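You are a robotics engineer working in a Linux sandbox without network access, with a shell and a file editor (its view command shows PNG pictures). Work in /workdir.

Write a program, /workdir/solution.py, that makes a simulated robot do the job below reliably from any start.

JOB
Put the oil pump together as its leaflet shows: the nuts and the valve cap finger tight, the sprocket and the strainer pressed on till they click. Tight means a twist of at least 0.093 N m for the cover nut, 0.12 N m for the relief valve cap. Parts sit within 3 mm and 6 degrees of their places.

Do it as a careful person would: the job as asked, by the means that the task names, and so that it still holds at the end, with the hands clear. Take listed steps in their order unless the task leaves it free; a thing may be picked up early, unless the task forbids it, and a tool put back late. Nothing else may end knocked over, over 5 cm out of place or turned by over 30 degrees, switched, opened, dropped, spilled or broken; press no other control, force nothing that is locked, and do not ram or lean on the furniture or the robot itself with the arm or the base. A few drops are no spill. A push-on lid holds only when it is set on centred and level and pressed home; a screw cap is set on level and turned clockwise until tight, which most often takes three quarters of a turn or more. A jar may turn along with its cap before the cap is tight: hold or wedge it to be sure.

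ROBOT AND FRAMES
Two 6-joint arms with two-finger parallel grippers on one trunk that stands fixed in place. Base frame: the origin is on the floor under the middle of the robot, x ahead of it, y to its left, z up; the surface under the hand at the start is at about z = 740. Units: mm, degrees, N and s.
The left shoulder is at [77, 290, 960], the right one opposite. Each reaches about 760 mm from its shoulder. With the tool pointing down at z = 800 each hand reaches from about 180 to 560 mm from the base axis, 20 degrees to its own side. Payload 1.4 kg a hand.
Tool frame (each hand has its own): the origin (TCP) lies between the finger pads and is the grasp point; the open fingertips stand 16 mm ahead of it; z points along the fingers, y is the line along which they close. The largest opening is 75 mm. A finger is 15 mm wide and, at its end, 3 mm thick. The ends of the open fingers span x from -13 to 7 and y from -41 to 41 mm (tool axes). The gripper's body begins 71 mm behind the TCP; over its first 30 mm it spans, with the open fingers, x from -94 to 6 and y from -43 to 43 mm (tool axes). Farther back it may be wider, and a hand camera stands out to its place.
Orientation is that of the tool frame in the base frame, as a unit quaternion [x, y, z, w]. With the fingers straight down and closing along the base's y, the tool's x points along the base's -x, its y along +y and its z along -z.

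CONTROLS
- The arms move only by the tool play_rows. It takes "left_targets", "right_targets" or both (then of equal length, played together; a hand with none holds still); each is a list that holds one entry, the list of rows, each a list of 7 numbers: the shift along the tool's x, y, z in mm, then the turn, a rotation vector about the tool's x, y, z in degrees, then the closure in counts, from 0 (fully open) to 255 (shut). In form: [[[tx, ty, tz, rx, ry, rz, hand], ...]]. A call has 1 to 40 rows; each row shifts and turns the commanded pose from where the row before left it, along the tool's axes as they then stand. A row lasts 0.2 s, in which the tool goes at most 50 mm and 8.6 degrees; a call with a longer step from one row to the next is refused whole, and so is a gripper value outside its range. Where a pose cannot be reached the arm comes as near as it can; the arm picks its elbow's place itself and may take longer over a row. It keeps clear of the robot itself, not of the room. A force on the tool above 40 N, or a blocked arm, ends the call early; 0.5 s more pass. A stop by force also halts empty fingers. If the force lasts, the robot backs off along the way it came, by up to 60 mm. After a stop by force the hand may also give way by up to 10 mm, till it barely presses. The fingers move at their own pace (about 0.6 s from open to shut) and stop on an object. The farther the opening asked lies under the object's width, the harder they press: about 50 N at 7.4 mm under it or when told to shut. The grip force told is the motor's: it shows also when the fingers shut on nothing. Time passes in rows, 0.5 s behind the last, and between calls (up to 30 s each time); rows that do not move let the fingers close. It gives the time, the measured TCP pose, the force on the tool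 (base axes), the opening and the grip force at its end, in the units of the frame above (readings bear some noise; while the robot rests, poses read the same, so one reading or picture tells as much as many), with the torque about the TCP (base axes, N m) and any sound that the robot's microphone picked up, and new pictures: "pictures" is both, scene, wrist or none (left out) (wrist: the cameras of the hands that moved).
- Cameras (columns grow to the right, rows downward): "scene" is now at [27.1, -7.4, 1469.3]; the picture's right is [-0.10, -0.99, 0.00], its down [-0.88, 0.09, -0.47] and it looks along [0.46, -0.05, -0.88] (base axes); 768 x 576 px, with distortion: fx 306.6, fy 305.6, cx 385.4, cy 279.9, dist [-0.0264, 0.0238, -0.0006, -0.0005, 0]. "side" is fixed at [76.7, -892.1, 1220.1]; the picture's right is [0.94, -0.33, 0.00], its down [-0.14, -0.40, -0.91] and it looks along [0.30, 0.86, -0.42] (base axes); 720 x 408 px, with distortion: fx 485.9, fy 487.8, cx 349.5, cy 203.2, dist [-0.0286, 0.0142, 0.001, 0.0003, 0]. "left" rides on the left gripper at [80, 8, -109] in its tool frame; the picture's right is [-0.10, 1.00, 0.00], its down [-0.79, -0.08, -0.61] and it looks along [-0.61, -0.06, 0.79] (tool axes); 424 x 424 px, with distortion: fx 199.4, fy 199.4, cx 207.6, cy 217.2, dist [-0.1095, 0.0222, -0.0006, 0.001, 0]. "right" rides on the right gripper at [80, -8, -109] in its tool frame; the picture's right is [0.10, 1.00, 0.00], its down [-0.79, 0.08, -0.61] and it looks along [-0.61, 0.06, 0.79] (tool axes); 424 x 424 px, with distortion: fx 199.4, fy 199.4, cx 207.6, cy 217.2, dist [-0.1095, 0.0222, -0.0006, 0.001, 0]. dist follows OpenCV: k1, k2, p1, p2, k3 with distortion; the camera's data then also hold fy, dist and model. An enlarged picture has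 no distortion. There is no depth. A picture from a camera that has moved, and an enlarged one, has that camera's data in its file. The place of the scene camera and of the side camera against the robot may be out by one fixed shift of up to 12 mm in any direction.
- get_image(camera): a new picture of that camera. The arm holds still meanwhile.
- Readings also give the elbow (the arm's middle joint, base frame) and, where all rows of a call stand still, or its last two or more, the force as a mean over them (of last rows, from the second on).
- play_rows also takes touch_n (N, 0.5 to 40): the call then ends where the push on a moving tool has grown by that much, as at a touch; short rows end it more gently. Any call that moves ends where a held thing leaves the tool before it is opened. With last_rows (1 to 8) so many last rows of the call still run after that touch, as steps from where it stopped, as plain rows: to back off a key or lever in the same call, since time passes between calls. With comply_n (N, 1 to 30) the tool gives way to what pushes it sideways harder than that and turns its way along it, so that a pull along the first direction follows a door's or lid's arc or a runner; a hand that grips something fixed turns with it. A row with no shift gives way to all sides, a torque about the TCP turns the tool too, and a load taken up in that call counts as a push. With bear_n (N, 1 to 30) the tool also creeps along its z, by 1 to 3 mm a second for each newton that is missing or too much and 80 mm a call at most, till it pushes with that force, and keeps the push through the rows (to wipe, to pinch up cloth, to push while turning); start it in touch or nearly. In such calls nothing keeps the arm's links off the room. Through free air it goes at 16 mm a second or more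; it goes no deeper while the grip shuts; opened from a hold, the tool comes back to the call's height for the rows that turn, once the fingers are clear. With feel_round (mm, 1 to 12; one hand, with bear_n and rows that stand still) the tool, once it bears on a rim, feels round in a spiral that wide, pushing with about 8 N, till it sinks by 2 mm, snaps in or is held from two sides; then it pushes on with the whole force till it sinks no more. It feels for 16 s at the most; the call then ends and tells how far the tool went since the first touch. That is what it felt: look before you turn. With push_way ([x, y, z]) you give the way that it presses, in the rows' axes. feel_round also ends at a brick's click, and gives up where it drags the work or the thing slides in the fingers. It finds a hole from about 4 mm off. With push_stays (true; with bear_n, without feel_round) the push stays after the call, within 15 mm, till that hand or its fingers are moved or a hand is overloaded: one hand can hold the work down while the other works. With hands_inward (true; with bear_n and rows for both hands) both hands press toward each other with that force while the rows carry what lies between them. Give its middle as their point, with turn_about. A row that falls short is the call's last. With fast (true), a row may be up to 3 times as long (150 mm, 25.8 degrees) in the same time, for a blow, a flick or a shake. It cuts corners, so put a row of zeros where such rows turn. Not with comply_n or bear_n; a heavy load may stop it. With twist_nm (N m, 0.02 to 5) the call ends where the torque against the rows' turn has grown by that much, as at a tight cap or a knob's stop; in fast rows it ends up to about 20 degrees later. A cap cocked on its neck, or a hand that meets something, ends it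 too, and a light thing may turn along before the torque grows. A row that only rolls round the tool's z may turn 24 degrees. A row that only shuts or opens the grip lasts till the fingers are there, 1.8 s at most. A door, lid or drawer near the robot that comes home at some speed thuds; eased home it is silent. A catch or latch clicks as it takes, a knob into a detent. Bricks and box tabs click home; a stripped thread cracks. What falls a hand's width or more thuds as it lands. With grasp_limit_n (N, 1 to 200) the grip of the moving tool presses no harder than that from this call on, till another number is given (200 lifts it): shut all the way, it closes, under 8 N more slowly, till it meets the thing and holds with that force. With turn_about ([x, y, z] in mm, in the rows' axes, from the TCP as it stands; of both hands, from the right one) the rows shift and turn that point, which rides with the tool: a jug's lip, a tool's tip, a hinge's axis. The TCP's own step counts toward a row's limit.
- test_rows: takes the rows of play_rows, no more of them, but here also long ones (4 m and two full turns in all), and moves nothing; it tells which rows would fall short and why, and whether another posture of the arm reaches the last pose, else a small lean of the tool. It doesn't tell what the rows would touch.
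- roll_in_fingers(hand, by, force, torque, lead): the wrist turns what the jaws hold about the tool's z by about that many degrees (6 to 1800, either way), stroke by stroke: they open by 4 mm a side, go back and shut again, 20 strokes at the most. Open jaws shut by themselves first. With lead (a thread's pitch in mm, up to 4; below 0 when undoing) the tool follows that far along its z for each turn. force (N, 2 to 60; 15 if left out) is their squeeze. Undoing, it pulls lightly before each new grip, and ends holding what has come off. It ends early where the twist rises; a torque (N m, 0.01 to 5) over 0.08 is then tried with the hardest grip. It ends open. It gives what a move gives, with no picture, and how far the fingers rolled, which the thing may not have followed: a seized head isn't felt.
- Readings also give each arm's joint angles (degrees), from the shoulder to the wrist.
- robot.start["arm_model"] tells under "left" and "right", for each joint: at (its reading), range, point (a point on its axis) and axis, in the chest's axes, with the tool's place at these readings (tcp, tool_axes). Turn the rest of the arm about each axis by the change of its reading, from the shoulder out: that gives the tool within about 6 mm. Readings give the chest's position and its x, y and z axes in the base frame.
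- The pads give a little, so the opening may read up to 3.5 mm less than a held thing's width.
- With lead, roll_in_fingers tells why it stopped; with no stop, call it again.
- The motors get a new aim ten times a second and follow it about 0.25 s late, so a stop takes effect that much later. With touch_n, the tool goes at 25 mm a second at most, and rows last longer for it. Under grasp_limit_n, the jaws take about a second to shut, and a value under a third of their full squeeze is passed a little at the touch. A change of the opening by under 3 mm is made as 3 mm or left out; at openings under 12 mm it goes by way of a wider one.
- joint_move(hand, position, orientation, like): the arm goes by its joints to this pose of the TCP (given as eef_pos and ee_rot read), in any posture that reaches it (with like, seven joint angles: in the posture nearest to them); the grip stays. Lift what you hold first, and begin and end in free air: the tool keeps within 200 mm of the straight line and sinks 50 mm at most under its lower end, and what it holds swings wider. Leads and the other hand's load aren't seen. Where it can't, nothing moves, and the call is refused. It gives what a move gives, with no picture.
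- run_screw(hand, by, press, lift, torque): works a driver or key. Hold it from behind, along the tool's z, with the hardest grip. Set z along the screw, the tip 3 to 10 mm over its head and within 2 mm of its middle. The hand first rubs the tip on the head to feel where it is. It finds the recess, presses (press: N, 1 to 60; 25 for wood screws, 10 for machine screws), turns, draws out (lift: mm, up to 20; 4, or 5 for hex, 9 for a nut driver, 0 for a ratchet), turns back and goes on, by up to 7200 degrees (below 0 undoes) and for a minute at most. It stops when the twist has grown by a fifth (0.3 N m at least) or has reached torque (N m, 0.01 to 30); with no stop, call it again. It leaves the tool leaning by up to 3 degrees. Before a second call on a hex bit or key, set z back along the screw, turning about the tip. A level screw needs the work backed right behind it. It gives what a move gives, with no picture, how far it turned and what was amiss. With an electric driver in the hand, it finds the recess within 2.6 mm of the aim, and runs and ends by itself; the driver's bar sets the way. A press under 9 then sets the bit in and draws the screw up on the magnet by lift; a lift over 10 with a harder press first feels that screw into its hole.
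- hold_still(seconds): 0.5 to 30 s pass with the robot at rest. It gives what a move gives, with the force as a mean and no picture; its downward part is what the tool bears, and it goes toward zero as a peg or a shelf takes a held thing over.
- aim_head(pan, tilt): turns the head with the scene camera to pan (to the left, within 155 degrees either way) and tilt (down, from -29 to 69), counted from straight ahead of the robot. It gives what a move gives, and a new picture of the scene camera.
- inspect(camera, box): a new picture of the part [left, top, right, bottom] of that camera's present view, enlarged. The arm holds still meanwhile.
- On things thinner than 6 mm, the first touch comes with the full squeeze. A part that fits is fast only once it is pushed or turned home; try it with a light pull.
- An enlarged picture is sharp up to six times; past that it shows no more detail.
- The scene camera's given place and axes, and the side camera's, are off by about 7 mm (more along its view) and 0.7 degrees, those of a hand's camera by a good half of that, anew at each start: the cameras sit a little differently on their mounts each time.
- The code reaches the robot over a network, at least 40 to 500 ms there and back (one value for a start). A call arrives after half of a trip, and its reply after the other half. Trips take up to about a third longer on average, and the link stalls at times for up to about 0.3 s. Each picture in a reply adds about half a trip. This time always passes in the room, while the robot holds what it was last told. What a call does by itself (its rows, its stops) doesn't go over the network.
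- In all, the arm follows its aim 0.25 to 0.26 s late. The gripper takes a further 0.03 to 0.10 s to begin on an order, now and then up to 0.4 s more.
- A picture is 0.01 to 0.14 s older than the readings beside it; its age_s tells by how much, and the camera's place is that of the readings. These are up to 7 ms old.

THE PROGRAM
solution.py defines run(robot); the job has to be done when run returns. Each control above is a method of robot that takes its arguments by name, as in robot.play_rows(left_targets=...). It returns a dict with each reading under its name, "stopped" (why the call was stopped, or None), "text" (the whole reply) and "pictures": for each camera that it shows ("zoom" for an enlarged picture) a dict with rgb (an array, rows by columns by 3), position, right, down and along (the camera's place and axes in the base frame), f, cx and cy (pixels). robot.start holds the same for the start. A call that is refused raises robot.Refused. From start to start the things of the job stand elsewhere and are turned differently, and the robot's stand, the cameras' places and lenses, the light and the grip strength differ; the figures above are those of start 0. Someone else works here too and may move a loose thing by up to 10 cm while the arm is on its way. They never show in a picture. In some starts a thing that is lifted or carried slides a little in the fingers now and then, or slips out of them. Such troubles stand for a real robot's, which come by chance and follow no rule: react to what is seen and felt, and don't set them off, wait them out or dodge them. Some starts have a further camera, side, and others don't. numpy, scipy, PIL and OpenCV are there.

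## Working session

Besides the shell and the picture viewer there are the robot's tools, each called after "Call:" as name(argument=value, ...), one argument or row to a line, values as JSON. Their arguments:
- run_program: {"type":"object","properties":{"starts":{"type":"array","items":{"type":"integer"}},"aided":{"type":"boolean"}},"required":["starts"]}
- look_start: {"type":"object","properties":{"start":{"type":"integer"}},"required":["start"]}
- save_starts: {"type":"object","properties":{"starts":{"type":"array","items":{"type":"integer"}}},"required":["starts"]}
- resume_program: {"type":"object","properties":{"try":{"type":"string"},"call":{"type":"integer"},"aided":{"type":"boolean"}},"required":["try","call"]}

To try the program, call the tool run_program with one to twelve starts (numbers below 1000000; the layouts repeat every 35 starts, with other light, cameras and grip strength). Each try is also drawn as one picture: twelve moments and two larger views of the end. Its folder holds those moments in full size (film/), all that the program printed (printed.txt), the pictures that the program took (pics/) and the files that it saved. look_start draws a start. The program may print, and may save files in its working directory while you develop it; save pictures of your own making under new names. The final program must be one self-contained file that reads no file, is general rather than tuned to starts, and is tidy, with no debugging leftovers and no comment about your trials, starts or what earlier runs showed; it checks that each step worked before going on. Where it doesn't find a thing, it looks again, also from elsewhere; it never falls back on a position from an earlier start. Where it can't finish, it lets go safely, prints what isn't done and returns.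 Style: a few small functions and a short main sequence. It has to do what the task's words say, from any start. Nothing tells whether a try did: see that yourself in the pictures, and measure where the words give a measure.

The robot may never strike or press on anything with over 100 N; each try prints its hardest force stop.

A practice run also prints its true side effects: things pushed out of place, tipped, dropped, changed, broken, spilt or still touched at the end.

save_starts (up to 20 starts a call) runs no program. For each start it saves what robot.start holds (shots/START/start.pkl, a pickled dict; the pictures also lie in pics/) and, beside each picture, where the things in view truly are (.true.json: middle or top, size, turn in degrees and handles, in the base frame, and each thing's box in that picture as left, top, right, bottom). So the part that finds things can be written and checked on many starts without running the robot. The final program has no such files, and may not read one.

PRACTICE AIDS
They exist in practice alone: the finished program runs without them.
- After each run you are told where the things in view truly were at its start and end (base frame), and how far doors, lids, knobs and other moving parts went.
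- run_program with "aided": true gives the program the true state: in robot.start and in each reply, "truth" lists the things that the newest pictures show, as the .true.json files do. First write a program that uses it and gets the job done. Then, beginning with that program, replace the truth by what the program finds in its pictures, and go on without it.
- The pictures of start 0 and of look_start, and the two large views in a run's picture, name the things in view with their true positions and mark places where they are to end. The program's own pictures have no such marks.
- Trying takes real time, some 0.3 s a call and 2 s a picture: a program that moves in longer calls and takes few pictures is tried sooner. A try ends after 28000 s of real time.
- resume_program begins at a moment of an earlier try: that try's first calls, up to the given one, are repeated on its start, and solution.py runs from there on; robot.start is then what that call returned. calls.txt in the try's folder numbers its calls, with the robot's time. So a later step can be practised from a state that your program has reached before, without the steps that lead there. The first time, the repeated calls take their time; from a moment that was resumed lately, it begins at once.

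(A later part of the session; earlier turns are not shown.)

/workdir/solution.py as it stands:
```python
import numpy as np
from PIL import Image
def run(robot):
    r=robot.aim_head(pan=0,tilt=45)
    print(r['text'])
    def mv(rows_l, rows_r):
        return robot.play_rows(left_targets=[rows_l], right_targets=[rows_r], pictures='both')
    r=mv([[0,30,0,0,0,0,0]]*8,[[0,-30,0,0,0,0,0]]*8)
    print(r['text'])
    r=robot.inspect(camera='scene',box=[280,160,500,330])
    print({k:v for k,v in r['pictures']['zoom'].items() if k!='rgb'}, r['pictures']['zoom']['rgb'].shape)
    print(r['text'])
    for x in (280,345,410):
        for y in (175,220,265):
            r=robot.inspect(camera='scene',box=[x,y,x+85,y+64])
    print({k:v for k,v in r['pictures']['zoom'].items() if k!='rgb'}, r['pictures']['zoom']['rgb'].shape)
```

View /workdir/runs/003_start0/pics/003_zoom.png

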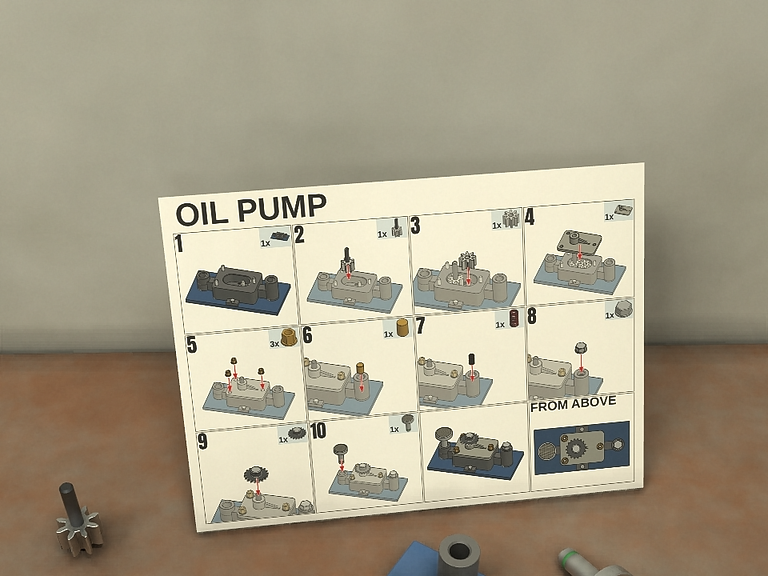

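View /workdir/runs/003_start0/pics/002_scene.png

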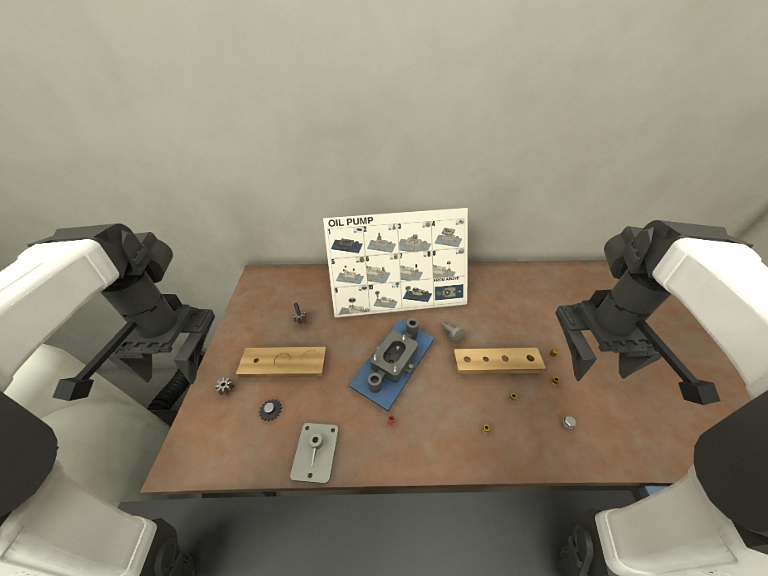

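View /workdir/runs/003_start0/film.png

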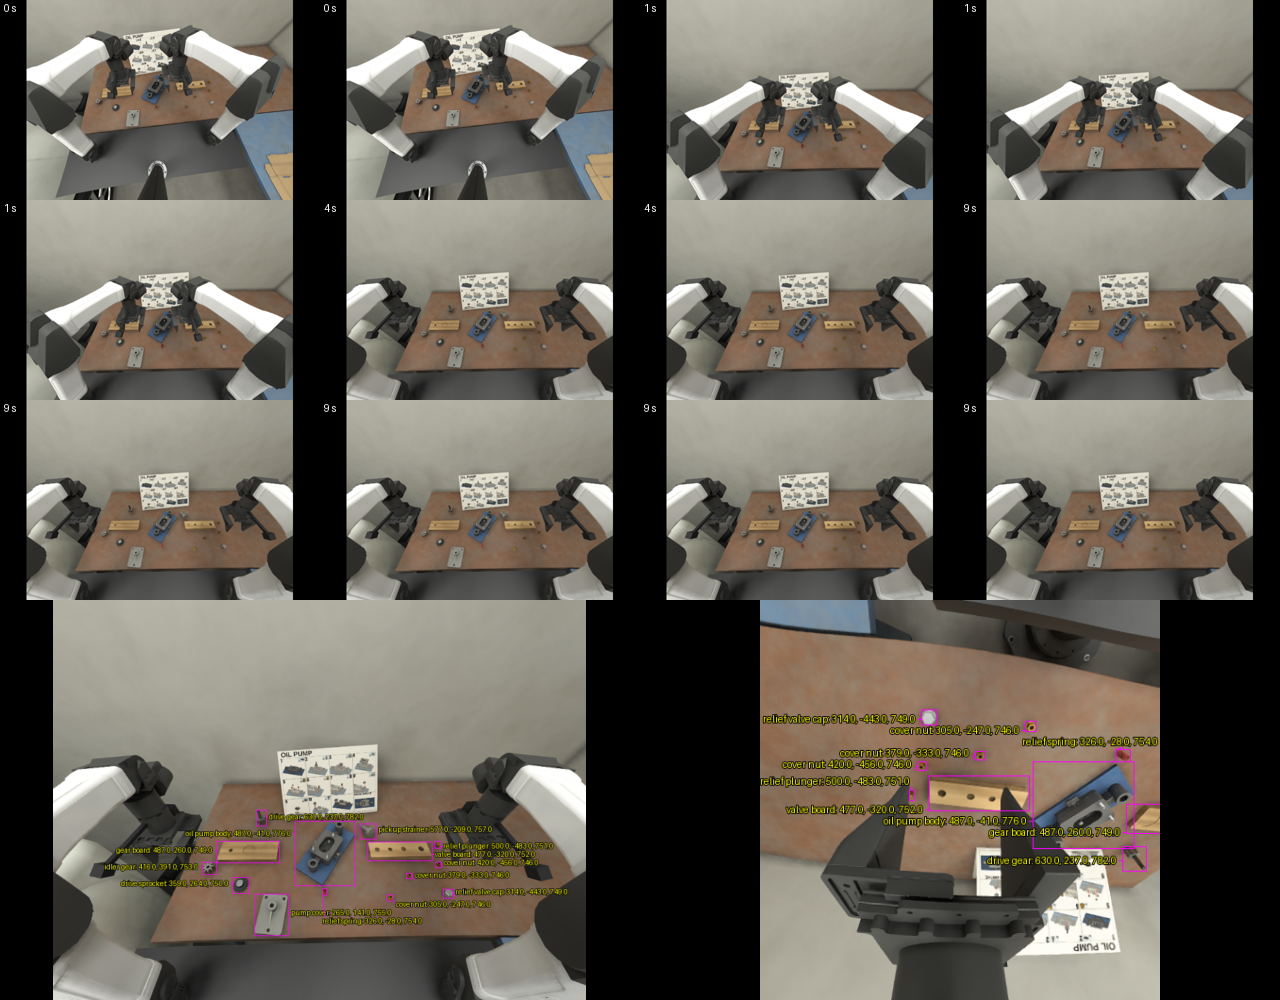

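```bash
cd /workdir; cat > dev/lay.py <<'E'
import json,glob,pickle
NAMES=['oil pump body','drive gear','idler gear','pump cover','relief plunger','relief spring','cover nut','drive sprocket','relief valve cap','pickup strainer','gear board','valve board']
for s in range(11,35):
    t=json.load(open(f'shots/{s}/pics/000_scene.true.json'))['things']
    st=pickle.load(open(f'shots/{s}/start.pkl','rb'))
    print('==',s,len(st['pictures']), [x['name'] for x in t if x['name'] not in NAMES])
    t=[x for x in t if x['name'] in NAMES]
    print('  '+'; '.join(f"{x['name'].split()[-1] if x['name'].split()[-1] not in('gear','board') else x['name'][0]+x['name'].split()[-1]} {','.join(str(int(v)) for v in x['centre'])}"+(f" y{x['yaw']:.0f}" if x['name'] in ('oil pump body','pickup strainer') else '')+(f" T{x['tilt']}" if x['tilt'] else '') for x in t))
E
python3 dev/lay.py
python3 - <<'E'
from PIL import Image
ims=[Image.open(f'/workdir/runs/003_start0/pics/{i:03d}_zoom.png') for i in (8,9,11,12)]
W=Image.new('RGB',(1536,1152))
W.paste(ims[0],(0,0));W.paste(ims[2],(768,0));W.paste(ims[1],(0,576));W.paste(ims[3],(768,576))
W.save('/workdir/dev/v.png')
E
```

```text
== 11 4 ['brake pad box right front ear']
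  body 543,48,776 y91; dgear 741,294,782; igear 477,435,759 T90; cover 382,166,755; plunger 390,59,751; spring 391,-369,754; nut 375,-79,746; nut 489,-343,746; nut 361,-289,746; sprocket 583,487,759 T21; cap 429,-60,749; strainer 476,-442,757 y77 T74; gboard 559,347,749; vboard 577,-270,752
== 12 4 ['brake pad box right front ear']
  body 401,-53,776 y89; dgear 528,256,759 T90; igear 570,-45,753; cover 426,213,755; plunger 673,-451,751; spring 442,-360,754; nut 355,-362,746; nut 462,-456,746; nut 478,-247,746; sprocket 591,371,750; cap 400,-394,749; strainer 689,-110,757 y28 T74; vboard 577,-370,752; gboard 653,181,749
== 13 4 []
  body 340,59,776 y44; dgear 563,297,782; igear 380,231,753; cover 330,397,755; plunger 275,-320,751; spring 575,118,754; nut 528,-46,746; nut 564,-123,746; nut 370,-149,746; sprocket 457,250,761 T29; cap 579,81,749; strainer 440,-339,757 y-148 T75; gboard 466,376,749; vboard 464,-214,752
== 14 4 []
  body 545,92,776 y-79; dgear 374,257,782; igear 499,301,753; cover 279,218,755; plunger 377,-249,751; spring 423,-271,754; nut 283,-66,746; nut 279,-105,746; nut 353,24,746; sprocket 352,460,750; cap 533,-78,749; strainer 423,-375,757 y47 T74; vboard 477,-220,752; gboard 528,367,749
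== 15 4 ['oil pump leaflet']
  body 546,66,776 y-88; dgear 418,245,782; igear 560,342,753; cover 281,241,755; plunger 271,-34,751; spring 342,30,754; nut 409,-92,746; nut 436,143,746; nut 260,-213,746; sprocket 386,384,759 T23; cap 308,-212,749; strainer 322,-121,757 y149 T74; gboard 442,413,749; vboard 477,-220,752
== 16 4 ['brake pad box right front ear', 'brake pad box inner wall']
  body 514,-159,776 y-4; dgear 521,-19,782; igear 723,96,753; cover 475,242,755; plunger 508,-482,751; spring 704,-167,754; nut 639,-61,746; nut 732,-287,746; nut 492,-304,746; sprocket 429,25,750; cap 570,-356,749; strainer 408,-343,757 y-126 T74; gboard 637,210,749
== 17 4 []
  body 430,-66,776 y-92; dgear 311,166,782; igear 301,75,753; cover 272,-89,755; plunger 417,-518,751; spring 412,-354,754; nut 380,-429,746; nut 574,-127,746; nut 417,-274,746; sprocket 494,230,768; cap 366,-236,749; strainer 607,-466,757 y106 T74; vboard 477,-370,752; gboard 513,212,749
== 18 4 ['brake pad box right front ear', 'brake pad box inner wall']
  body 546,57,776 y-72; dgear 470,342,782; igear 305,147,753; cover 336,405,755; plunger 435,-110,751; spring 330,-319,754; nut 627,-113,746; nut 334,-77,746; nut 293,-128,746; sprocket 538,251,764 T36; cap 483,-358,749; strainer 602,-372,757 y-36 T74; vboard 551,-233,752; gboard 580,342,749
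== 19 4 []
  body 431,-23,776 y-88; dgear 561,221,782; igear 397,395,753; cover 354,258,755; plunger 538,-275,751; spring 578,-405,754; nut 235,-49,746; nut 578,-214,746; nut 373,-301,746; sprocket 555,-41,750; cap 358,-264,749; strainer 327,-183,757 y73 T74; gboard 474,275,749; vboard 477,-320,752
== 20 4 []
  body 457,-142,776 y-178; dgear 595,1,782; igear 515,-5,753; cover 428,200,755; plunger 410,-429,751; spring 524,-311,754; nut 440,-296,746; nut 648,-122,746; nut 409,-332,746; sprocket 642,277,750; cap 634,-263,749; strainer 480,-386,757 y170 T74; gboard 585,215,749; vboard 577,-370,752
== 21 4 []
  body 434,40,776 y-159; dgear 648,87,782; igear 615,199,753; cover 333,263,755; plunger 383,-377,751; spring 299,-178,754; nut 320,-101,746; nut 358,-121,746; nut 380,-220,746; sprocket 460,351,763 T34; cap 419,-285,749; strainer 455,-184,757 y-61 T74; gboard 513,359,749; vboard 527,-270,752
== 22 4 ['brake pad box right front ear']
  body 466,77,776 y-89; dgear 603,199,782; igear 297,336,753; cover 350,462,755; plunger 621,-106,751; spring 583,-110,754; nut 369,-96,746; nut 361,98,746; nut 317,45,746; sprocket 597,51,750; cap 573,-179,749; strainer 439,-187,757 y-10 T74; vboard 527,-220,752; gboard 537,360,749
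== 23 4 []
  body 360,4,776 y-101; dgear 628,289,782; igear 417,456,753; cover 322,243,755; plunger 272,-340,751; spring 537,-39,754; nut 295,-240,746; nut 411,-305,746; nut 555,-296,746; sprocket 513,404,760 T27; cap 539,-81,749; strainer 380,-193,757 y-19 T74; gboard 468,284,749; vboard 477,-270,752
== 24 4 []
  body 473,7,776 y167; dgear 570,155,782; igear 318,150,753; cover 414,303,755; plunger 324,-185,751; spring 311,-75,754; nut 358,148,746; nut 463,-255,746; nut 460,-365,746; sprocket 306,373,750; cap 435,-139,749; strainer 359,-225,757 y89 T74; vboard 527,-220,752; gboard 537,360,749
== 25 4 []
  body 384,-61,776 y-174; dgear 578,253,782; igear 517,195,753; cover 324,179,755; plunger 539,-381,751; spring 543,-71,754; nut 658,-290,746; nut 631,-252,746; nut 333,-247,746; sprocket 396,457,750; cap 391,-423,749; strainer 367,-355,757 y-74 T74; vboard 477,-270,752; gboard 461,320,749
== 26 4 ['oil pump leaflet']
  body 348,-318,776 y-47; dgear 413,-89,782; igear 412,-203,753; cover 553,-56,755; plunger 252,-425,751; spring 167,-776,754; nut 209,-475,746; nut 184,-394,746; nut 61,-729,746; sprocket 486,-453,750; cap 95,-484,749; strainer 298,-464,757 y124 T74; gboard 599,-231,749; vboard 182,-634,752
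== 27 4 ['oil pump leaflet']
  body 401,133,776 y0; dgear 340,243,782; igear 525,327,753; cover 312,412,755; plunger 235,-33,751; spring 343,-292,754; nut 361,-225,746; nut 345,-48,746; nut 467,-394,746; sprocket 364,-51,759 T21; cap 284,-214,749; strainer 506,15,757 y87 T74; gboard 437,360,749; vboard 427,-220,752
== 28 4 []
  body 491,-49,776 y-93; dgear 437,193,782; igear 385,110,753; cover 337,-57,755; plunger 622,-183,751; spring 600,-238,754; nut 412,-507,746; nut 406,-413,746; nut 603,-330,746; sprocket 387,324,750; cap 310,-305,749; strainer 577,-425,774 y-110; vboard 527,-347,752; gboard 537,260,749
== 29 4 []
  body 452,-24,776 y-85; dgear 591,295,782; igear 406,334,753; cover 347,208,755; plunger 550,-150,751; spring 343,-384,754; nut 339,-97,746; nut 293,53,746; nut 380,-369,746; sprocket 434,413,750; cap 332,-153,749; strainer 350,-294,757 y138 T74; gboard 487,260,749; vboard 477,-320,752
== 30 4 []
  body 411,-63,776 y85; dgear 637,304,782; igear 560,203,753; cover 327,175,755; plunger 523,-57,751; spring 582,-396,754; nut 399,-392,746; nut 289,-164,746; nut 270,-478,746; sprocket 414,297,750; cap 561,-293,749; strainer 565,-187,757 y34 T74; gboard 487,210,749; vboard 505,-384,752
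== 31 4 []
  body 298,-135,776 y-96; dgear 482,404,782; igear 476,336,753; cover 296,368,755; plunger 355,-344,751; spring 404,-166,747 T90; nut 432,-361,746; nut 412,-140,746; nut 533,-45,746; sprocket 445,163,764 T37; cap 640,-288,752 T46; strainer 335,-456,757 y-145 T74; gboard 483,194,749; vboard 587,-190,752
== 32 4 []
  body 460,36,776 y-90; dgear 330,81,782; igear 558,147,753; cover 320,289,755; plunger 356,-135,751; spring 584,-11,754; nut 606,-286,746; nut 331,-51,746; nut 560,-125,746; sprocket 362,407,750; cap 482,-321,749; strainer 390,-452,757 y-103 T74; gboard 487,310,749; vboard 455,-239,752
== 33 4 []
  body 350,1,776 y176; dgear 629,364,782; igear 543,58,753; cover 355,273,755; plunger 454,-372,751; spring 552,-99,754; nut 344,-141,746; nut 391,-100,746; nut 407,-208,746; sprocket 274,127,750; cap 292,-261,749; strainer 566,-45,757 y-7 T74; vboard 477,-220,752; gboard 487,360,749
== 34 4 []
  body 393,6,776 y-91; dgear 568,178,782; igear 401,397,753; cover 286,311,755; plunger 564,61,751; spring 254,-306,754; nut 433,-190,746; nut 296,-128,746; nut 257,21,746; sprocket 570,405,750; cap 548,-37,749; strainer 448,-321,757 y114 T74; gboard 487,310,749; vboard 546,-294,752
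```

View /workdir/dev/v.png

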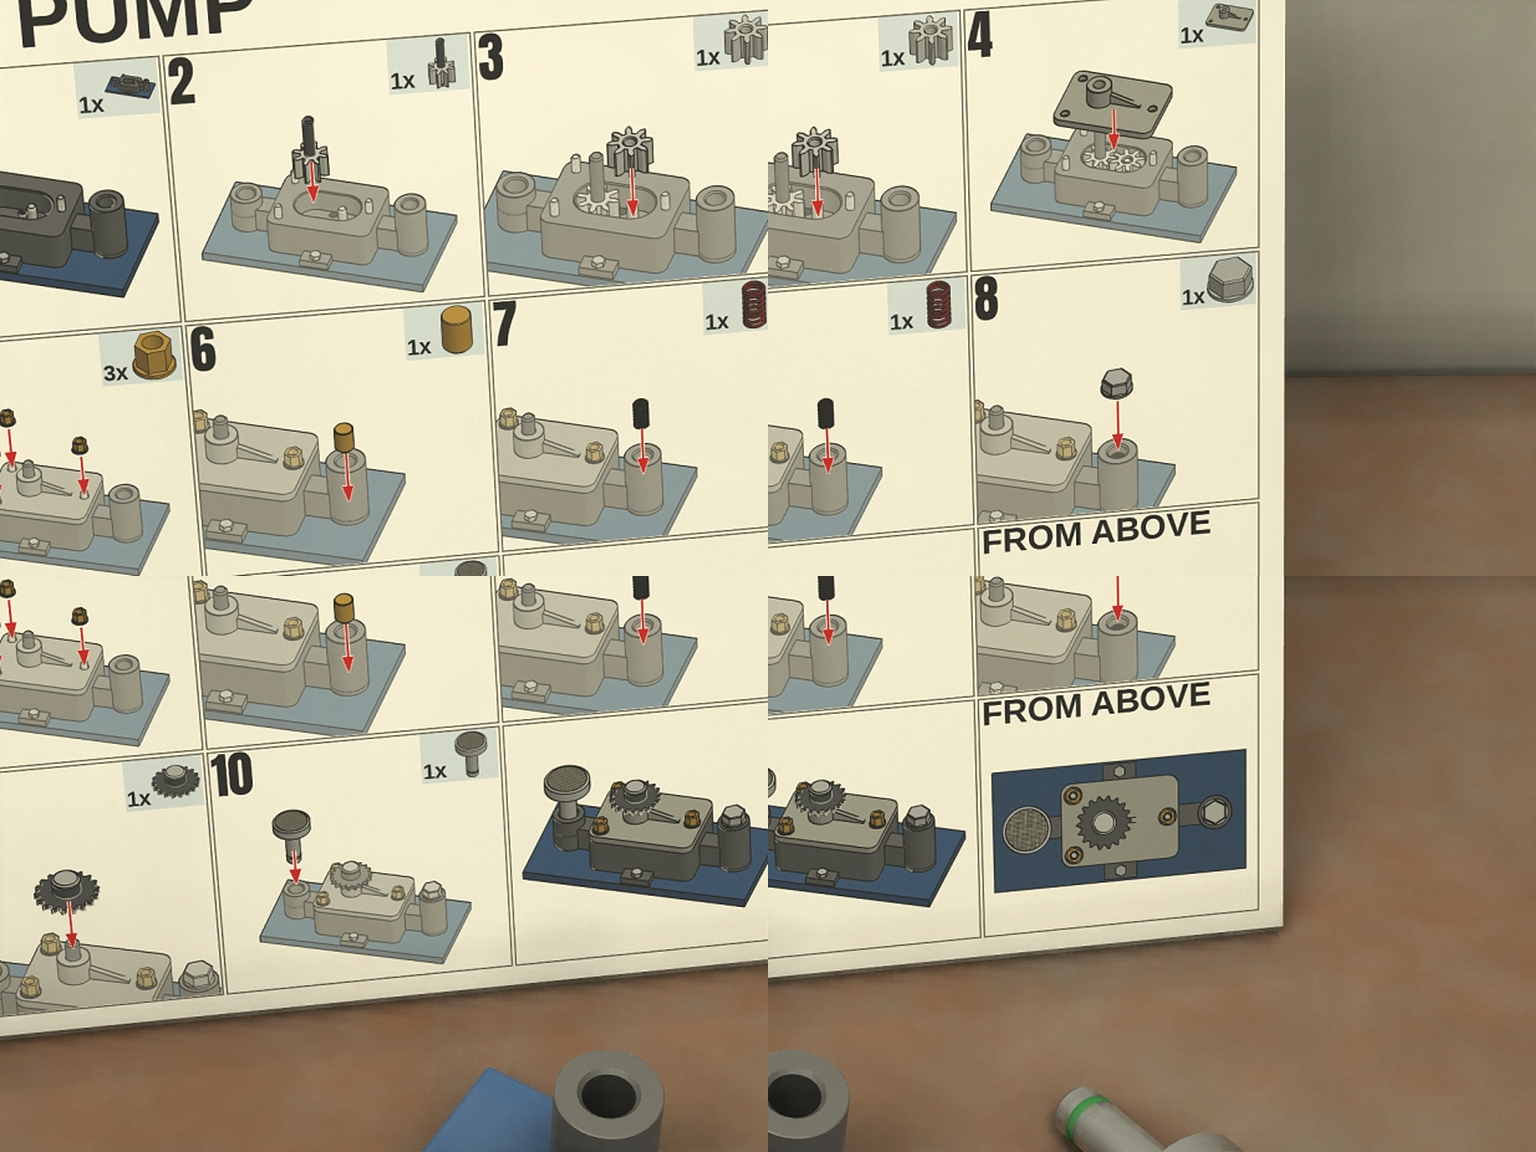

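```bash
cd /workdir; cat > dev/mont.py <<'E'
import sys
from PIL import Image, ImageDraw
def mont(paths, cols, out, size=None, labels=None, crop=None):
    ims=[Image.open(p).convert('RGB') if isinstance(p,str) else (Image.fromarray(p) if not isinstance(p,Image.Image) else p) for p in paths]
    if crop: ims=[i.crop(crop) for i in ims]
    if size: ims=[i.resize(size,Image.LANCZOS) for i in ims]
    w=max(i.width for i in ims);h=max(i.height for i in ims)
    rows=(len(ims)+cols-1)//cols
    W=Image.new('RGB',(w*cols,h*rows))
    for k,i in enumerate(ims):
        W.paste(i,(k%cols*w,k//cols*h))
        if labels: ImageDraw.Draw(W).text((k%cols*w+3,k//cols*h+3),str(labels[k]),fill=(255,255,0))
    W.save(out)
if __name__=='__main__':
    cols=int(sys.argv[1]); sz=None if sys.argv[2]=='-' else tuple(map(int,sys.argv[2].split('x')))
    mont(sys.argv[3:],cols,'/workdir/dev/v.png',sz,[p.split('/')[-1] for p in sys.argv[3:]])
E
cd dev; python3 -c "
from mont import *
S=[1,2,3,6,9,11,12,13,26,28,31,17]
mont([f'../shots/{s}/pics/000_side.png' for s in S],3,'v.png',(640,363),S)
"
```

```text
(no output)
```

View /workdir/dev/v.png

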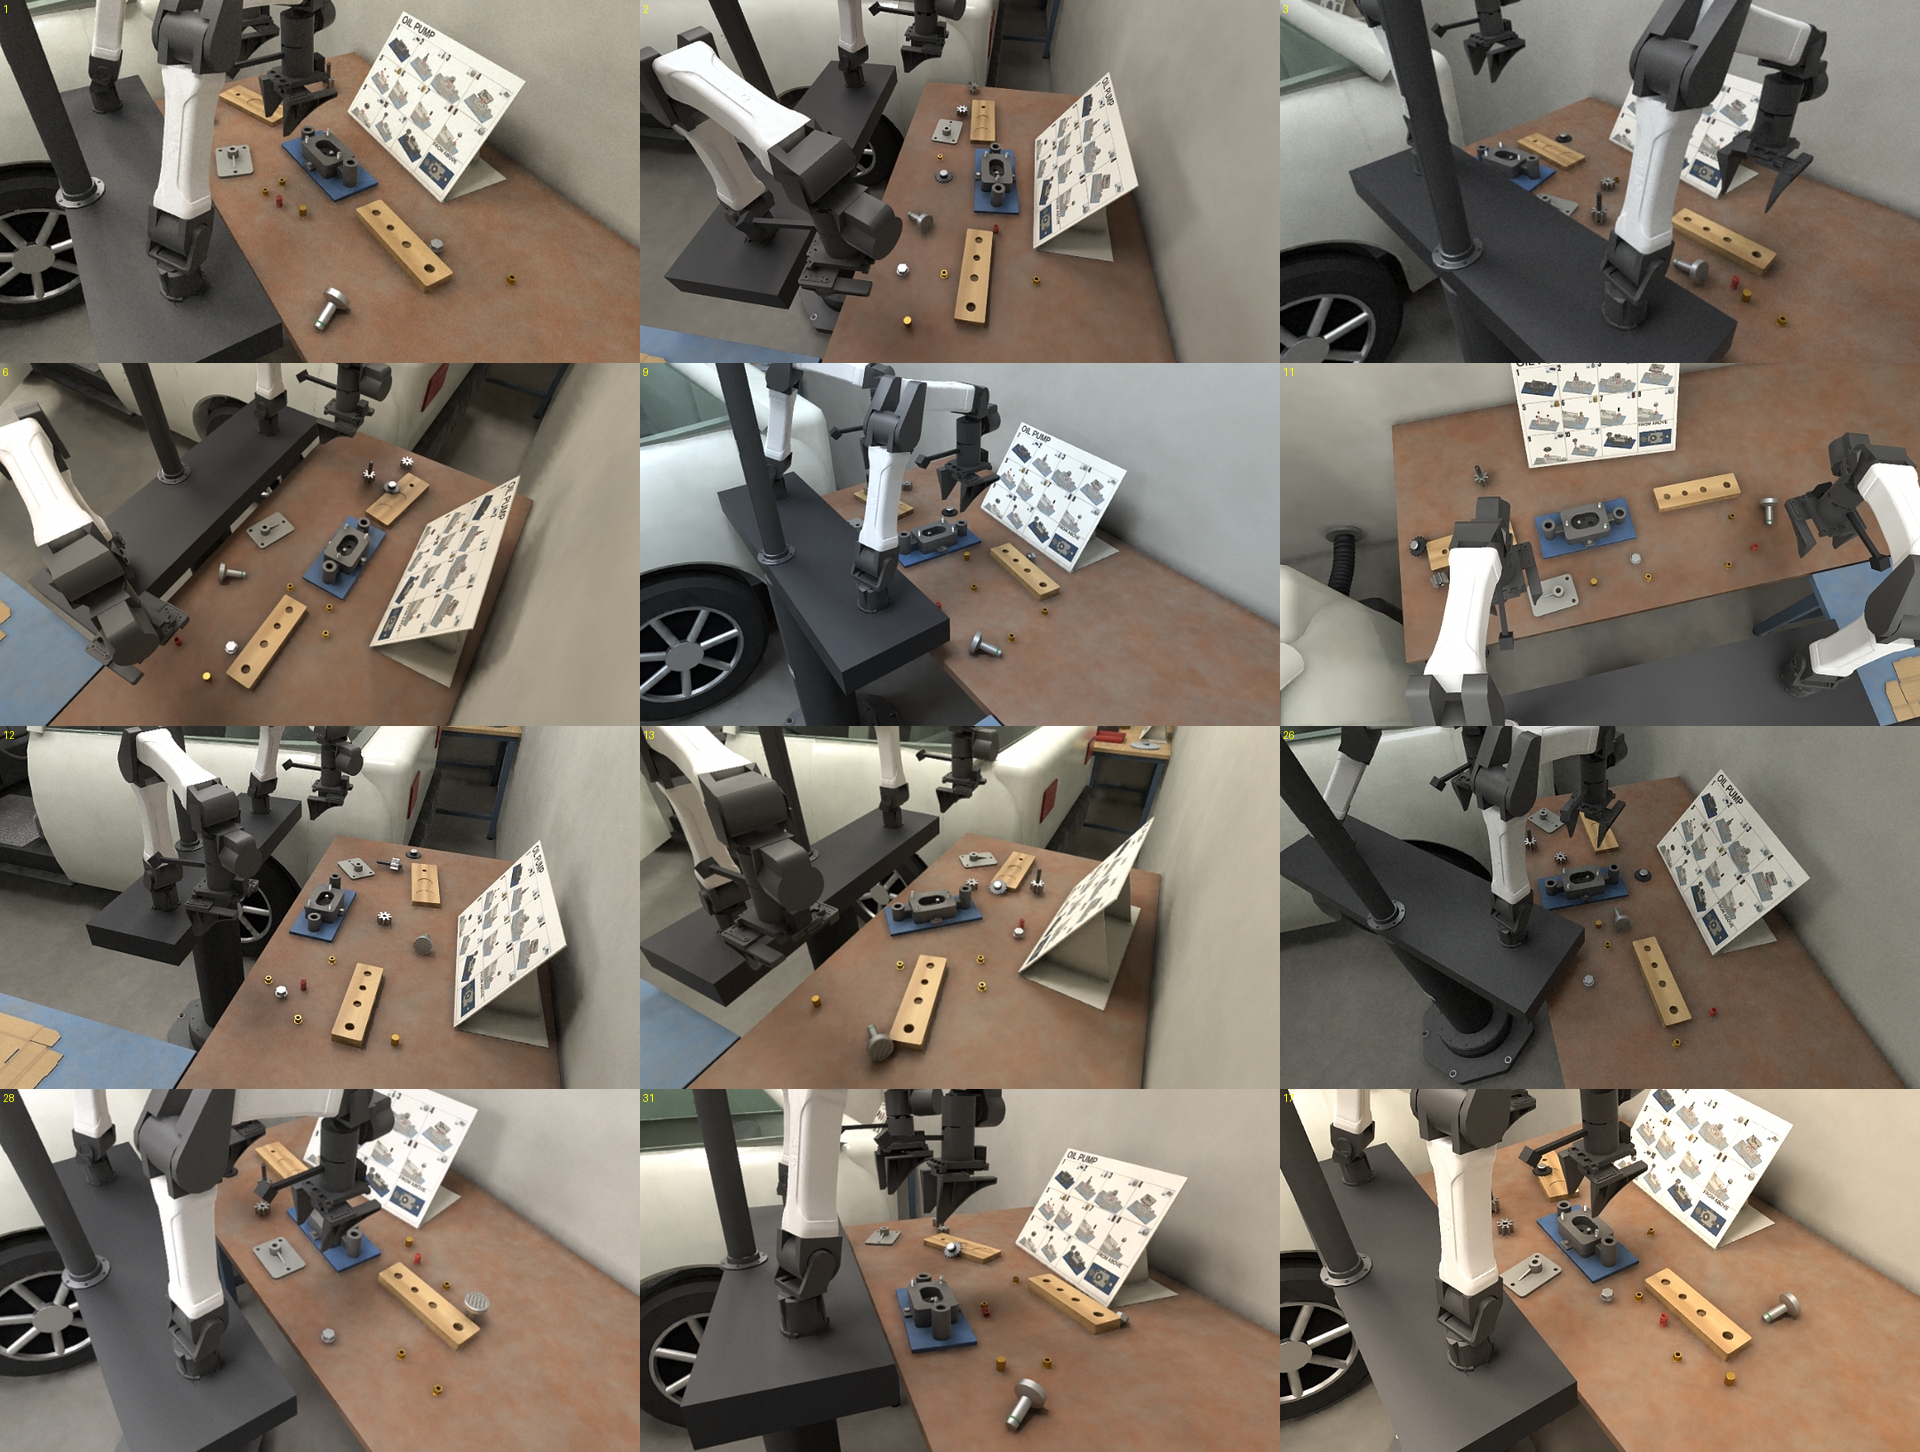

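```bash
cd /workdir; cat > dev/base0.py <<'E'
import numpy as np, time, pickle
from scipy.spatial.transform import Rotation as Rot
DOWN=np.diag([-1.,1,-1])
def Rz(a): return Rot.from_euler('z',a,degrees=True).as_matrix()
def Ry(a): return Rot.from_euler('y',a,degrees=True).as_matrix()
def Rx(a): return Rot.from_euler('x',a,degrees=True).as_matrix()
LOG=[]
def log(tag,r):
    LOG.append((tag,{k:v for k,v in r.items() if k not in('arm_model',)}))
    return r
class Arm:
    def __init__(s,robot,name):
        s.robot=robot; s.name=name; s.read(robot.start); s.cp=s.p.copy(); s.cR=s.R.copy(); s.g=0
    def read(s,r):
        s.r=r; s.p=np.array(r[s.name+'_eef_pos']); s.R=Rot.from_quat(r[s.name+'_ee_rot']).as_matrix()
    def rows(s,p,R,step=40,ang=8,g=None):
        if g is not None: s.g=g
        p=np.array(p,float); rv=Rot.from_matrix(s.cR.T@R).as_rotvec(degrees=True)
        n=int(max(1,np.ceil(np.linalg.norm(p-s.cp)/step),np.ceil(np.linalg.norm(rv)/ang)))
        d=(p-s.cp)/n; out=[]
        for i in range(n):
            out.append([*map(float,s.cR.T@d),*map(float,rv/n),s.g]); s.cp=s.cp+d; s.cR=s.cR@Rot.from_rotvec(rv/n,degrees=True).as_matrix()
        return out
    def play(s,rows,**k):
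        r=s.robot.play_rows(**{s.name+'_targets':[rows]},**k); s.read(r); return r
    def go(s,p,R,g=None,step=40,**k):
        r=s.play(s.rows(p,R,step=step,g=g),**k)
        print(s.name,'cmd',s.cp.round(1),'err',(s.p-s.cp).round(1),Rot.from_matrix(s.R@s.cR.T).as_rotvec(degrees=True).round(2),'F',r[s.name+'_force'],'w',r[s.name+'_grip_width'],r['stopped'],'t',r['time_s'])
        return r
def proj(pic,P):
    import cv2
    d=np.array(P,float)-pic['position']; c=np.array([d@pic['right'],d@pic['down'],d@pic['along']])
    K=np.array([[pic['f'],0,pic['cx']],[0,pic.get('fy',pic['f']),pic['cy']],[0,0,1]])
    return cv2.projectPoints(c[None],np.zeros(3),np.zeros(3),K,np.array(pic.get('dist',np.zeros(5))))[0].ravel()
E
cat dev/base0.py > solution.py; cat >> solution.py <<'E'
def run(robot):
    t0=time.time()
    L=Arm(robot,'left'); R=Arm(robot,'right')
    T={t['name']:t for t in robot.start['truth']} if isinstance(robot.start['truth'],list) else None
    print(robot.start['truth'])
    L.go([300,420,1000],DOWN); R.go([300,-420,1000],DOWN)
    r=robot.aim_head(pan=0,tilt=60)
    pic=r['pictures']['scene']
    def zoom(cam,pic,P,w,h=None):
        u,v=proj(pic,P); h=h or w
        return log('z',robot.inspect(camera=cam,box=[u-w/2,v-h/2,u+w/2,v+h/2]))
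    for P in [(487,-41,776),(590,237,782),(380,320,750),(265,141,755),(577,-209,757),(420,-450,750),(330,-280,750)]:
        zoom('scene',pic,P,128,96)
    print('time',time.time()-t0)
    def look(A,P,h,yaw=0,pitch=0,w=70,back=0):
        Rm=Rz(yaw)@Ry(-pitch)@DOWN
        A.go([A.cp[0],A.cp[1],max(A.cp[2],880)],A.cR)
        p=np.array(P)+[0,0,h]+Rm[:,0]*back
        A.go([p[0],p[1],880],Rm)
        r=log('w',A.go(p,Rm,pictures='wrist'))
        pic=r['pictures'][A.name]
        zoom(A.name,pic,P,w)
    look(L,(416,391,753),40,w=100,back=20)
    look(L,(359,264,750),40,w=100,back=20)
    look(L,(265,141,755),50,w=170,back=20)
    look(L,(630,237,782),60,pitch=25,w=130,back=30)
    look(L,(487,-41,790),70,yaw=-40,pitch=20,w=200,back=30)
    L.go([300,420,950],DOWN)
    look(R,(500,-483,751),35,w=80,back=20)
    look(R,(420,-456,746),30,w=80,back=20)
    look(R,(314,-443,749),30,w=80,back=20)
    look(R,(326,-28,754),35,yaw=30,w=80,back=20)
    look(R,(577,-209,757),50,pitch=20,w=130,back=20)
    look(R,(487,-41,790),70,yaw=50,pitch=20,w=200,back=30)
    print('time',time.time()-t0)
    pickle.dump(LOG,open('log.pkl','wb'))
E
```

```text
(no output)
```

Call:
run_program(
  starts=[0],
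  aided=true,
)

```text
start 0: the program ran to its end; ended at 71 s after 55 calls; force stops 0; side effects: none; picture: runs/004_start0/film.png
truly, at the start (base frame, mm): oil pump body middle [487.0, -41.0, 776.0], turned -34.0 degrees; drive gear middle [630.0, 237.0, 782.0], turned 123.0 degrees; idler gear middle [416.0, 391.0, 753.0], turned -116.0 degrees; pump cover middle [265.0, 141.0, 755.0], turned 175.0 degrees; relief plunger middle [500.0, -483.0, 751.0], turned -18.0 degrees; relief spring middle [326.0, -28.0, 754.0], turned 151.0 degrees; cover nut middle [305.0, -247.0, 746.0], turned 133.0 degrees; cover nut middle [379.0, -333.0, 746.0], turned 5.0 degrees; cover nut middle [420.0, -456.0, 746.0], turned 2.0 degrees; drive sprocket middle [359.0, 264.0, 750.0], turned -179.0 degrees; relief valve cap middle [314.0, -443.0, 749.0], turned 179.0 degrees; pickup strainer middle [577.0, -209.0, 757.0], turned 86.0 degrees; gear board middle [487.0, 260.0, 749.0], turned -90.0 degrees; valve board middle [477.0, -320.0, 752.0], turned -90.0 degrees
truly, at the end (base frame, mm): oil pump body middle [487.0, -41.0, 776.0], turned -34.0 degrees; drive gear middle [630.0, 237.0, 782.0], turned 123.0 degrees; idler gear middle [416.0, 391.0, 753.0], turned -116.0 degrees; pump cover middle [265.0, 141.0, 755.0], turned 175.0 degrees; relief plunger middle [500.0, -483.0, 751.0], turned -18.0 degrees; relief spring middle [326.0, -28.0, 754.0], turned 151.0 degrees; cover nut middle [305.0, -247.0, 746.0], turned 133.0 degrees; cover nut middle [379.0, -333.0, 746.0], turned 5.0 degrees; cover nut middle [420.0, -456.0, 746.0], turned 2.0 degrees; drive sprocket middle [359.0, 264.0, 750.0], turned -179.0 degrees; relief valve cap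 middle [314.0, -443.0, 749.0], turned 179.0 degrees; pickup strainer middle [577.0, -209.0, 757.0], turned 86.0 degrees; valve board middle [477.0, -320.0, 752.0], turned -90.0 degrees; oil pump leaflet middle [759.0, -62.0, 873.0], turned -84.0 degrees; gear board middle [487.0, 260.0, 749.0], turned -90.0 degrees
err [0.7 0.2 2.5] [ 0.02  0.04 -0.11] F [1.6, -0.6, 0.6] w 74.9 None t 29.5
left cmd [602.8 237.  880. ] err [-1.7 -1.4 -5.9] [ 0.05  0.76 -0.22] F [-6.1, 0.5, -1.4] w 74.9 None t 31.3
left cmd [465.4 -22.9 880. ] err [0.4 1.6 0.7] [-0.08 -0.18  0.34] F [-4.8, 3.6, -0.7] w 74.9 None t 33.7
left cmd [465.4 -22.9 849.7] err [ 1.2 -0.4  3. ] [-0.26 -0.35  0.34] F [5.3, -3.6, -0.5] w 74.9 None t 34.8
left cmd [300. 420. 950.] err [-1.  -2.4 -1.2] [-0.11 -0.    0.23] F [0.3, -0.4, -1.6] w 74.9 None t 38.8
right cmd [ 300. -420. 1000.] err [-0.9 -0.9 -1.3] [-0.34  0.46 -0.11] F [-0.2, 1.0, -0.6] w 74.9 None t 39.8
right cmd [ 480. -483.  880.] err [-2.7 -2.8  0.1] [-0.11  0.8   0.  ] F [-5.0, 3.3, -2.1] w 74.9 None t 41.9
right cmd [ 480. -483.  786.] err [-0.3 -2.7  3.5] [-0.46 -0.    0.11] F [-3.2, 1.0, 1.0] w 74.9 None t 43.3
right cmd [ 480. -483.  880.] err [-3.6  0.2 -8.6] [0.23 1.72 0.11] F [-4.0, 1.8, -1.4] w 74.9 None t 45.3
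right cmd [ 400. -456.  880.] err [-3.8  1.4 -4.8] [ 0.11  1.15 -0.11] F [-0.3, 0.2, -0.7] w 74.9 None t 46.8
right cmd [ 400. -456.  776.] err [ 0.6 -0.8  1.4] [-0.46  0.11  0.  ] F [-1.4, 0.2, 0.8] w 74.9 None t 48.2
right cmd [ 400. -456.  880.] err [-1.5 -0.  -3.9] [-0.11  0.8  -0.11] F [3.6, -1.0, 0.0] w 74.9 None t 50.3
right cmd [ 294. -443.  880.] err [ 1.6 -0.4 -1.8] [-0.34  0.46 -0.11] F [2.9, -1.6, 0.8] w 74.9 None t 51.7
right cmd [ 294. -443.  779.] err [ 1.6 -2.2  1.3] [-0.46  0.11  0.  ] F [-1.8, 0.8, 0.4] w 74.9 None t 53.1
right cmd [ 294. -443.  880.] err [-1.9  0.3 -2.3] [-0.23  0.69 -0.11] F [-1.1, 0.6, -1.0] w 74.9 None t 55.2
right cmd [308.7 -38.  880. ] err [-1.5 -0.4  0.5] [ 0.36 -0.02  0.27] F [-2.7, -3.2, -0.7] w 74.9 None t 58.2
right cmd [308.7 -38.  789. ] err [1.7 2.  2.7] [ 0.39 -0.13  0.13] F [-0.7, 1.7, 2.1] w 74.9 None t 59.6
right cmd [308.7 -38.  880. ] err [-0.6 -1.1 -3. ] [-0.12  0.44  0.13] F [0.7, 1.6, -2.2] w 74.9 None t 61.7
right cmd [ 558.2 -209.   880. ] err [-1.5 -0.1  1.1] [-0.04  0.19  0.23] F [-3.9, -0.7, -1.8] w 74.9 None t 64.2
right cmd [ 558.2 -209.   800.2] err [0.3 0.7 2.6] [-0.04 -0.15  0.23] F [-0.5, -0.3, 0.6] w 74.9 None t 65.4
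right cmd [ 558.2 -209.   880. ] err [-1.2  0.8 -3.1] [-0.04  0.3   0.23] F [-1.8, 0.0, -1.2] w 74.9 None t 67.3
right cmd [468.9 -62.6 880. ] err [-0.8 -0.4 -2. ] [-0.23  0.49 -0.31] F [-2.4, -1.5, 0.7] w 74.9 None t 69.5
right cmd [468.9 -62.6 849.7] err [0.8 0.4 3. ] [ 0.15 -0.37 -0.18] F [4.2, 1.5, -0.3] w 74.9 None t 70.5
time 68.91981315612793
```

```bash
cd /workdir; head -c 5000 runs/004_start0/printed.txt | tail -c 2400; ls runs/004_start0 runs/004_start0/pics | grep -v json | tr '\n' ' '; cd dev; python3 mont.py 3 - ../runs/004_start0/pics/00[2-7]_zoom.png
```

```text
8] [ 0.34  0.57 -0.23] F [1.7, 0.1, -2.1] w 74.9 None t 15.7
left cmd [339. 264. 880.] err [ 0.3  0.9 -0.1] [ 0.23  0.34 -0.23] F [3.2, -0.1, 0.2] w 74.9 None t 17.3
left cmd [339. 264. 790.] err [0.9 0.5 2.8] [ 0.11 -0.23 -0.23] F [-1.8, 0.6, 1.0] w 74.9 None t 18.7
left cmd [339. 264. 880.] err [-1.9  2.1 -2.1] [ 0.23  0.46 -0.11] F [-1.7, 0.4, -1.0] w 74.9 None t 20.8
left cmd [245. 141. 880.] err [-0.5  1.3 -0.3] [ 0.    0.46 -0.11] F [0.1, 0.0, 0.4] w 74.9 None t 22.4
left cmd [245. 141. 805.] err [1.1 0.4 2.1] [-0.34 -0.11  0.  ] F [1.4, -1.0, 0.8] w 74.9 None t 23.6
left cmd [245. 141. 880.] err [-1.6  2.8 -1.3] [ 0.    0.46 -0.11] F [-1.0, -0.1, -0.5] w 74.9 None t 25.4
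left cmd [602.8 237.  880. ] err [-1.1  0.9  0.8] [-0.09 -0.18 -0.14] F [-5.8, 0.0, -1.8] w 74.9 None t 28.2
left cmd [602.8 237.  829.3] err [0.7 0.2 2.5] [ 0.02  0.04 -0.11] F [1.6, -0.6, 0.6] w 74.9 None t 29.5
left cmd [602.8 237.  880. ] err [-1.7 -1.4 -5.9] [ 0.05  0.76 -0.22] F [-6.1, 0.5, -1.4] w 74.9 None t 31.3
left cmd [465.4 -22.9 880. ] err [0.4 1.6 0.7] [-0.08 -0.18  0.34] F [-4.8, 3.6, -0.7] w 74.9 None t 33.7
left cmd [465.4 -22.9 849.7] err [ 1.2 -0.4  3. ] [-0.26 -0.35  0.34] F [5.3, -3.6, -0.5] w 74.9 None t 34.8
left cmd [300. 420. 950.] err [-1.  -2.4 -1.2] [-0.11 -0.    0.23] F [0.3, -0.4, -1.6] w 74.9 None t 38.8
right cmd [ 300. -420. 1000.] err [-0.9 -0.9 -1.3] [-0.34  0.46 -0.11] F [-0.2, 1.0, -0.6] w 74.9 None t 39.8
right cmd [ 480. -483.  880.] err [-2.7 -2.8  0.1] [-0.11  0.8   0.  ] F [-5.0, 3.3, -2.1] w 74.9 None t 41.9
right cmd [ 480. -483.  786.] err [-0.3 -2.7  3.5] [-0.46 -0.    0.11] F [-3.2, 1.0, 1.0] w 74.9 None t 43.3
right cmd [ 480. -483.  880.] err [-3.6  0.2 -8.6] [0.23 1.72 0.11] F [-4.0, 1.8, -1.4] w 74.9 None t 45.3
right cmd [ 400. -456.  880.] err [-3.8  1.4 -4.8] [ 0.11  1.15 -0.11] F [-0.3, 0.2, -0.7] w 74.9 None t 46.8
right cmd [ 400. -456.  776.] err [ 0.6 -0.8  1.4] [-0.46  0.11  0.  ] F [-1.4, 0.2, 0.8] w 74.9 None t 48.2
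right cmd [ 400. -456.  880.] err [-1.5 -0.  -3.9] [-0.11  0.8  -0.11] F [3.6, -1.0, 0.0] w 74.9 None t 50.3
right cmd [ 294. -443.  880.] err [ 1.6 -0.4 -1.8] [-0.34  0.46 -0.11] F [2.9, -1.6, 0.8] w 74.9 None t 51.7
right cmd [ 294. -443.  779.] err [ 1.6 -2.2  1.3] [-0.46  0.11  0.  ] F [-1.8, 0.8, 0.4] w 74.9 None t 53.1
right cmd [ 294. -443.  880.] err [-1.9  0.3 -2.3] [-0.23  0.69 -0.11] F [-1.1, 0.6, -1runs/004_start0: calls.txt film film.png log.pkl pics printed.txt solution.py  runs/004_start0/pics: 000_left.png 000_right.png 000_scene.png 000_side.png 003_scene.png 004_zoom.png 005_zoom.png 006_zoom.png 007_zoom.png 008_zoom.png 009_zoom.png 010_zoom.png 014_left.png 015_zoom.png 019_left.png 020_zoom.png 024_left.png 025_zoom.png 029_left.png 030_zoom.png 034_left.png 035_zoom.png 040_right.png 041_zoom.png 045_right.png 046_zoom.png 050_right.png 051_zoom.png 055_right.png 056_zoom.png 060_right.png 061_zoom.png 065_right.png 066_zoom.png 
```

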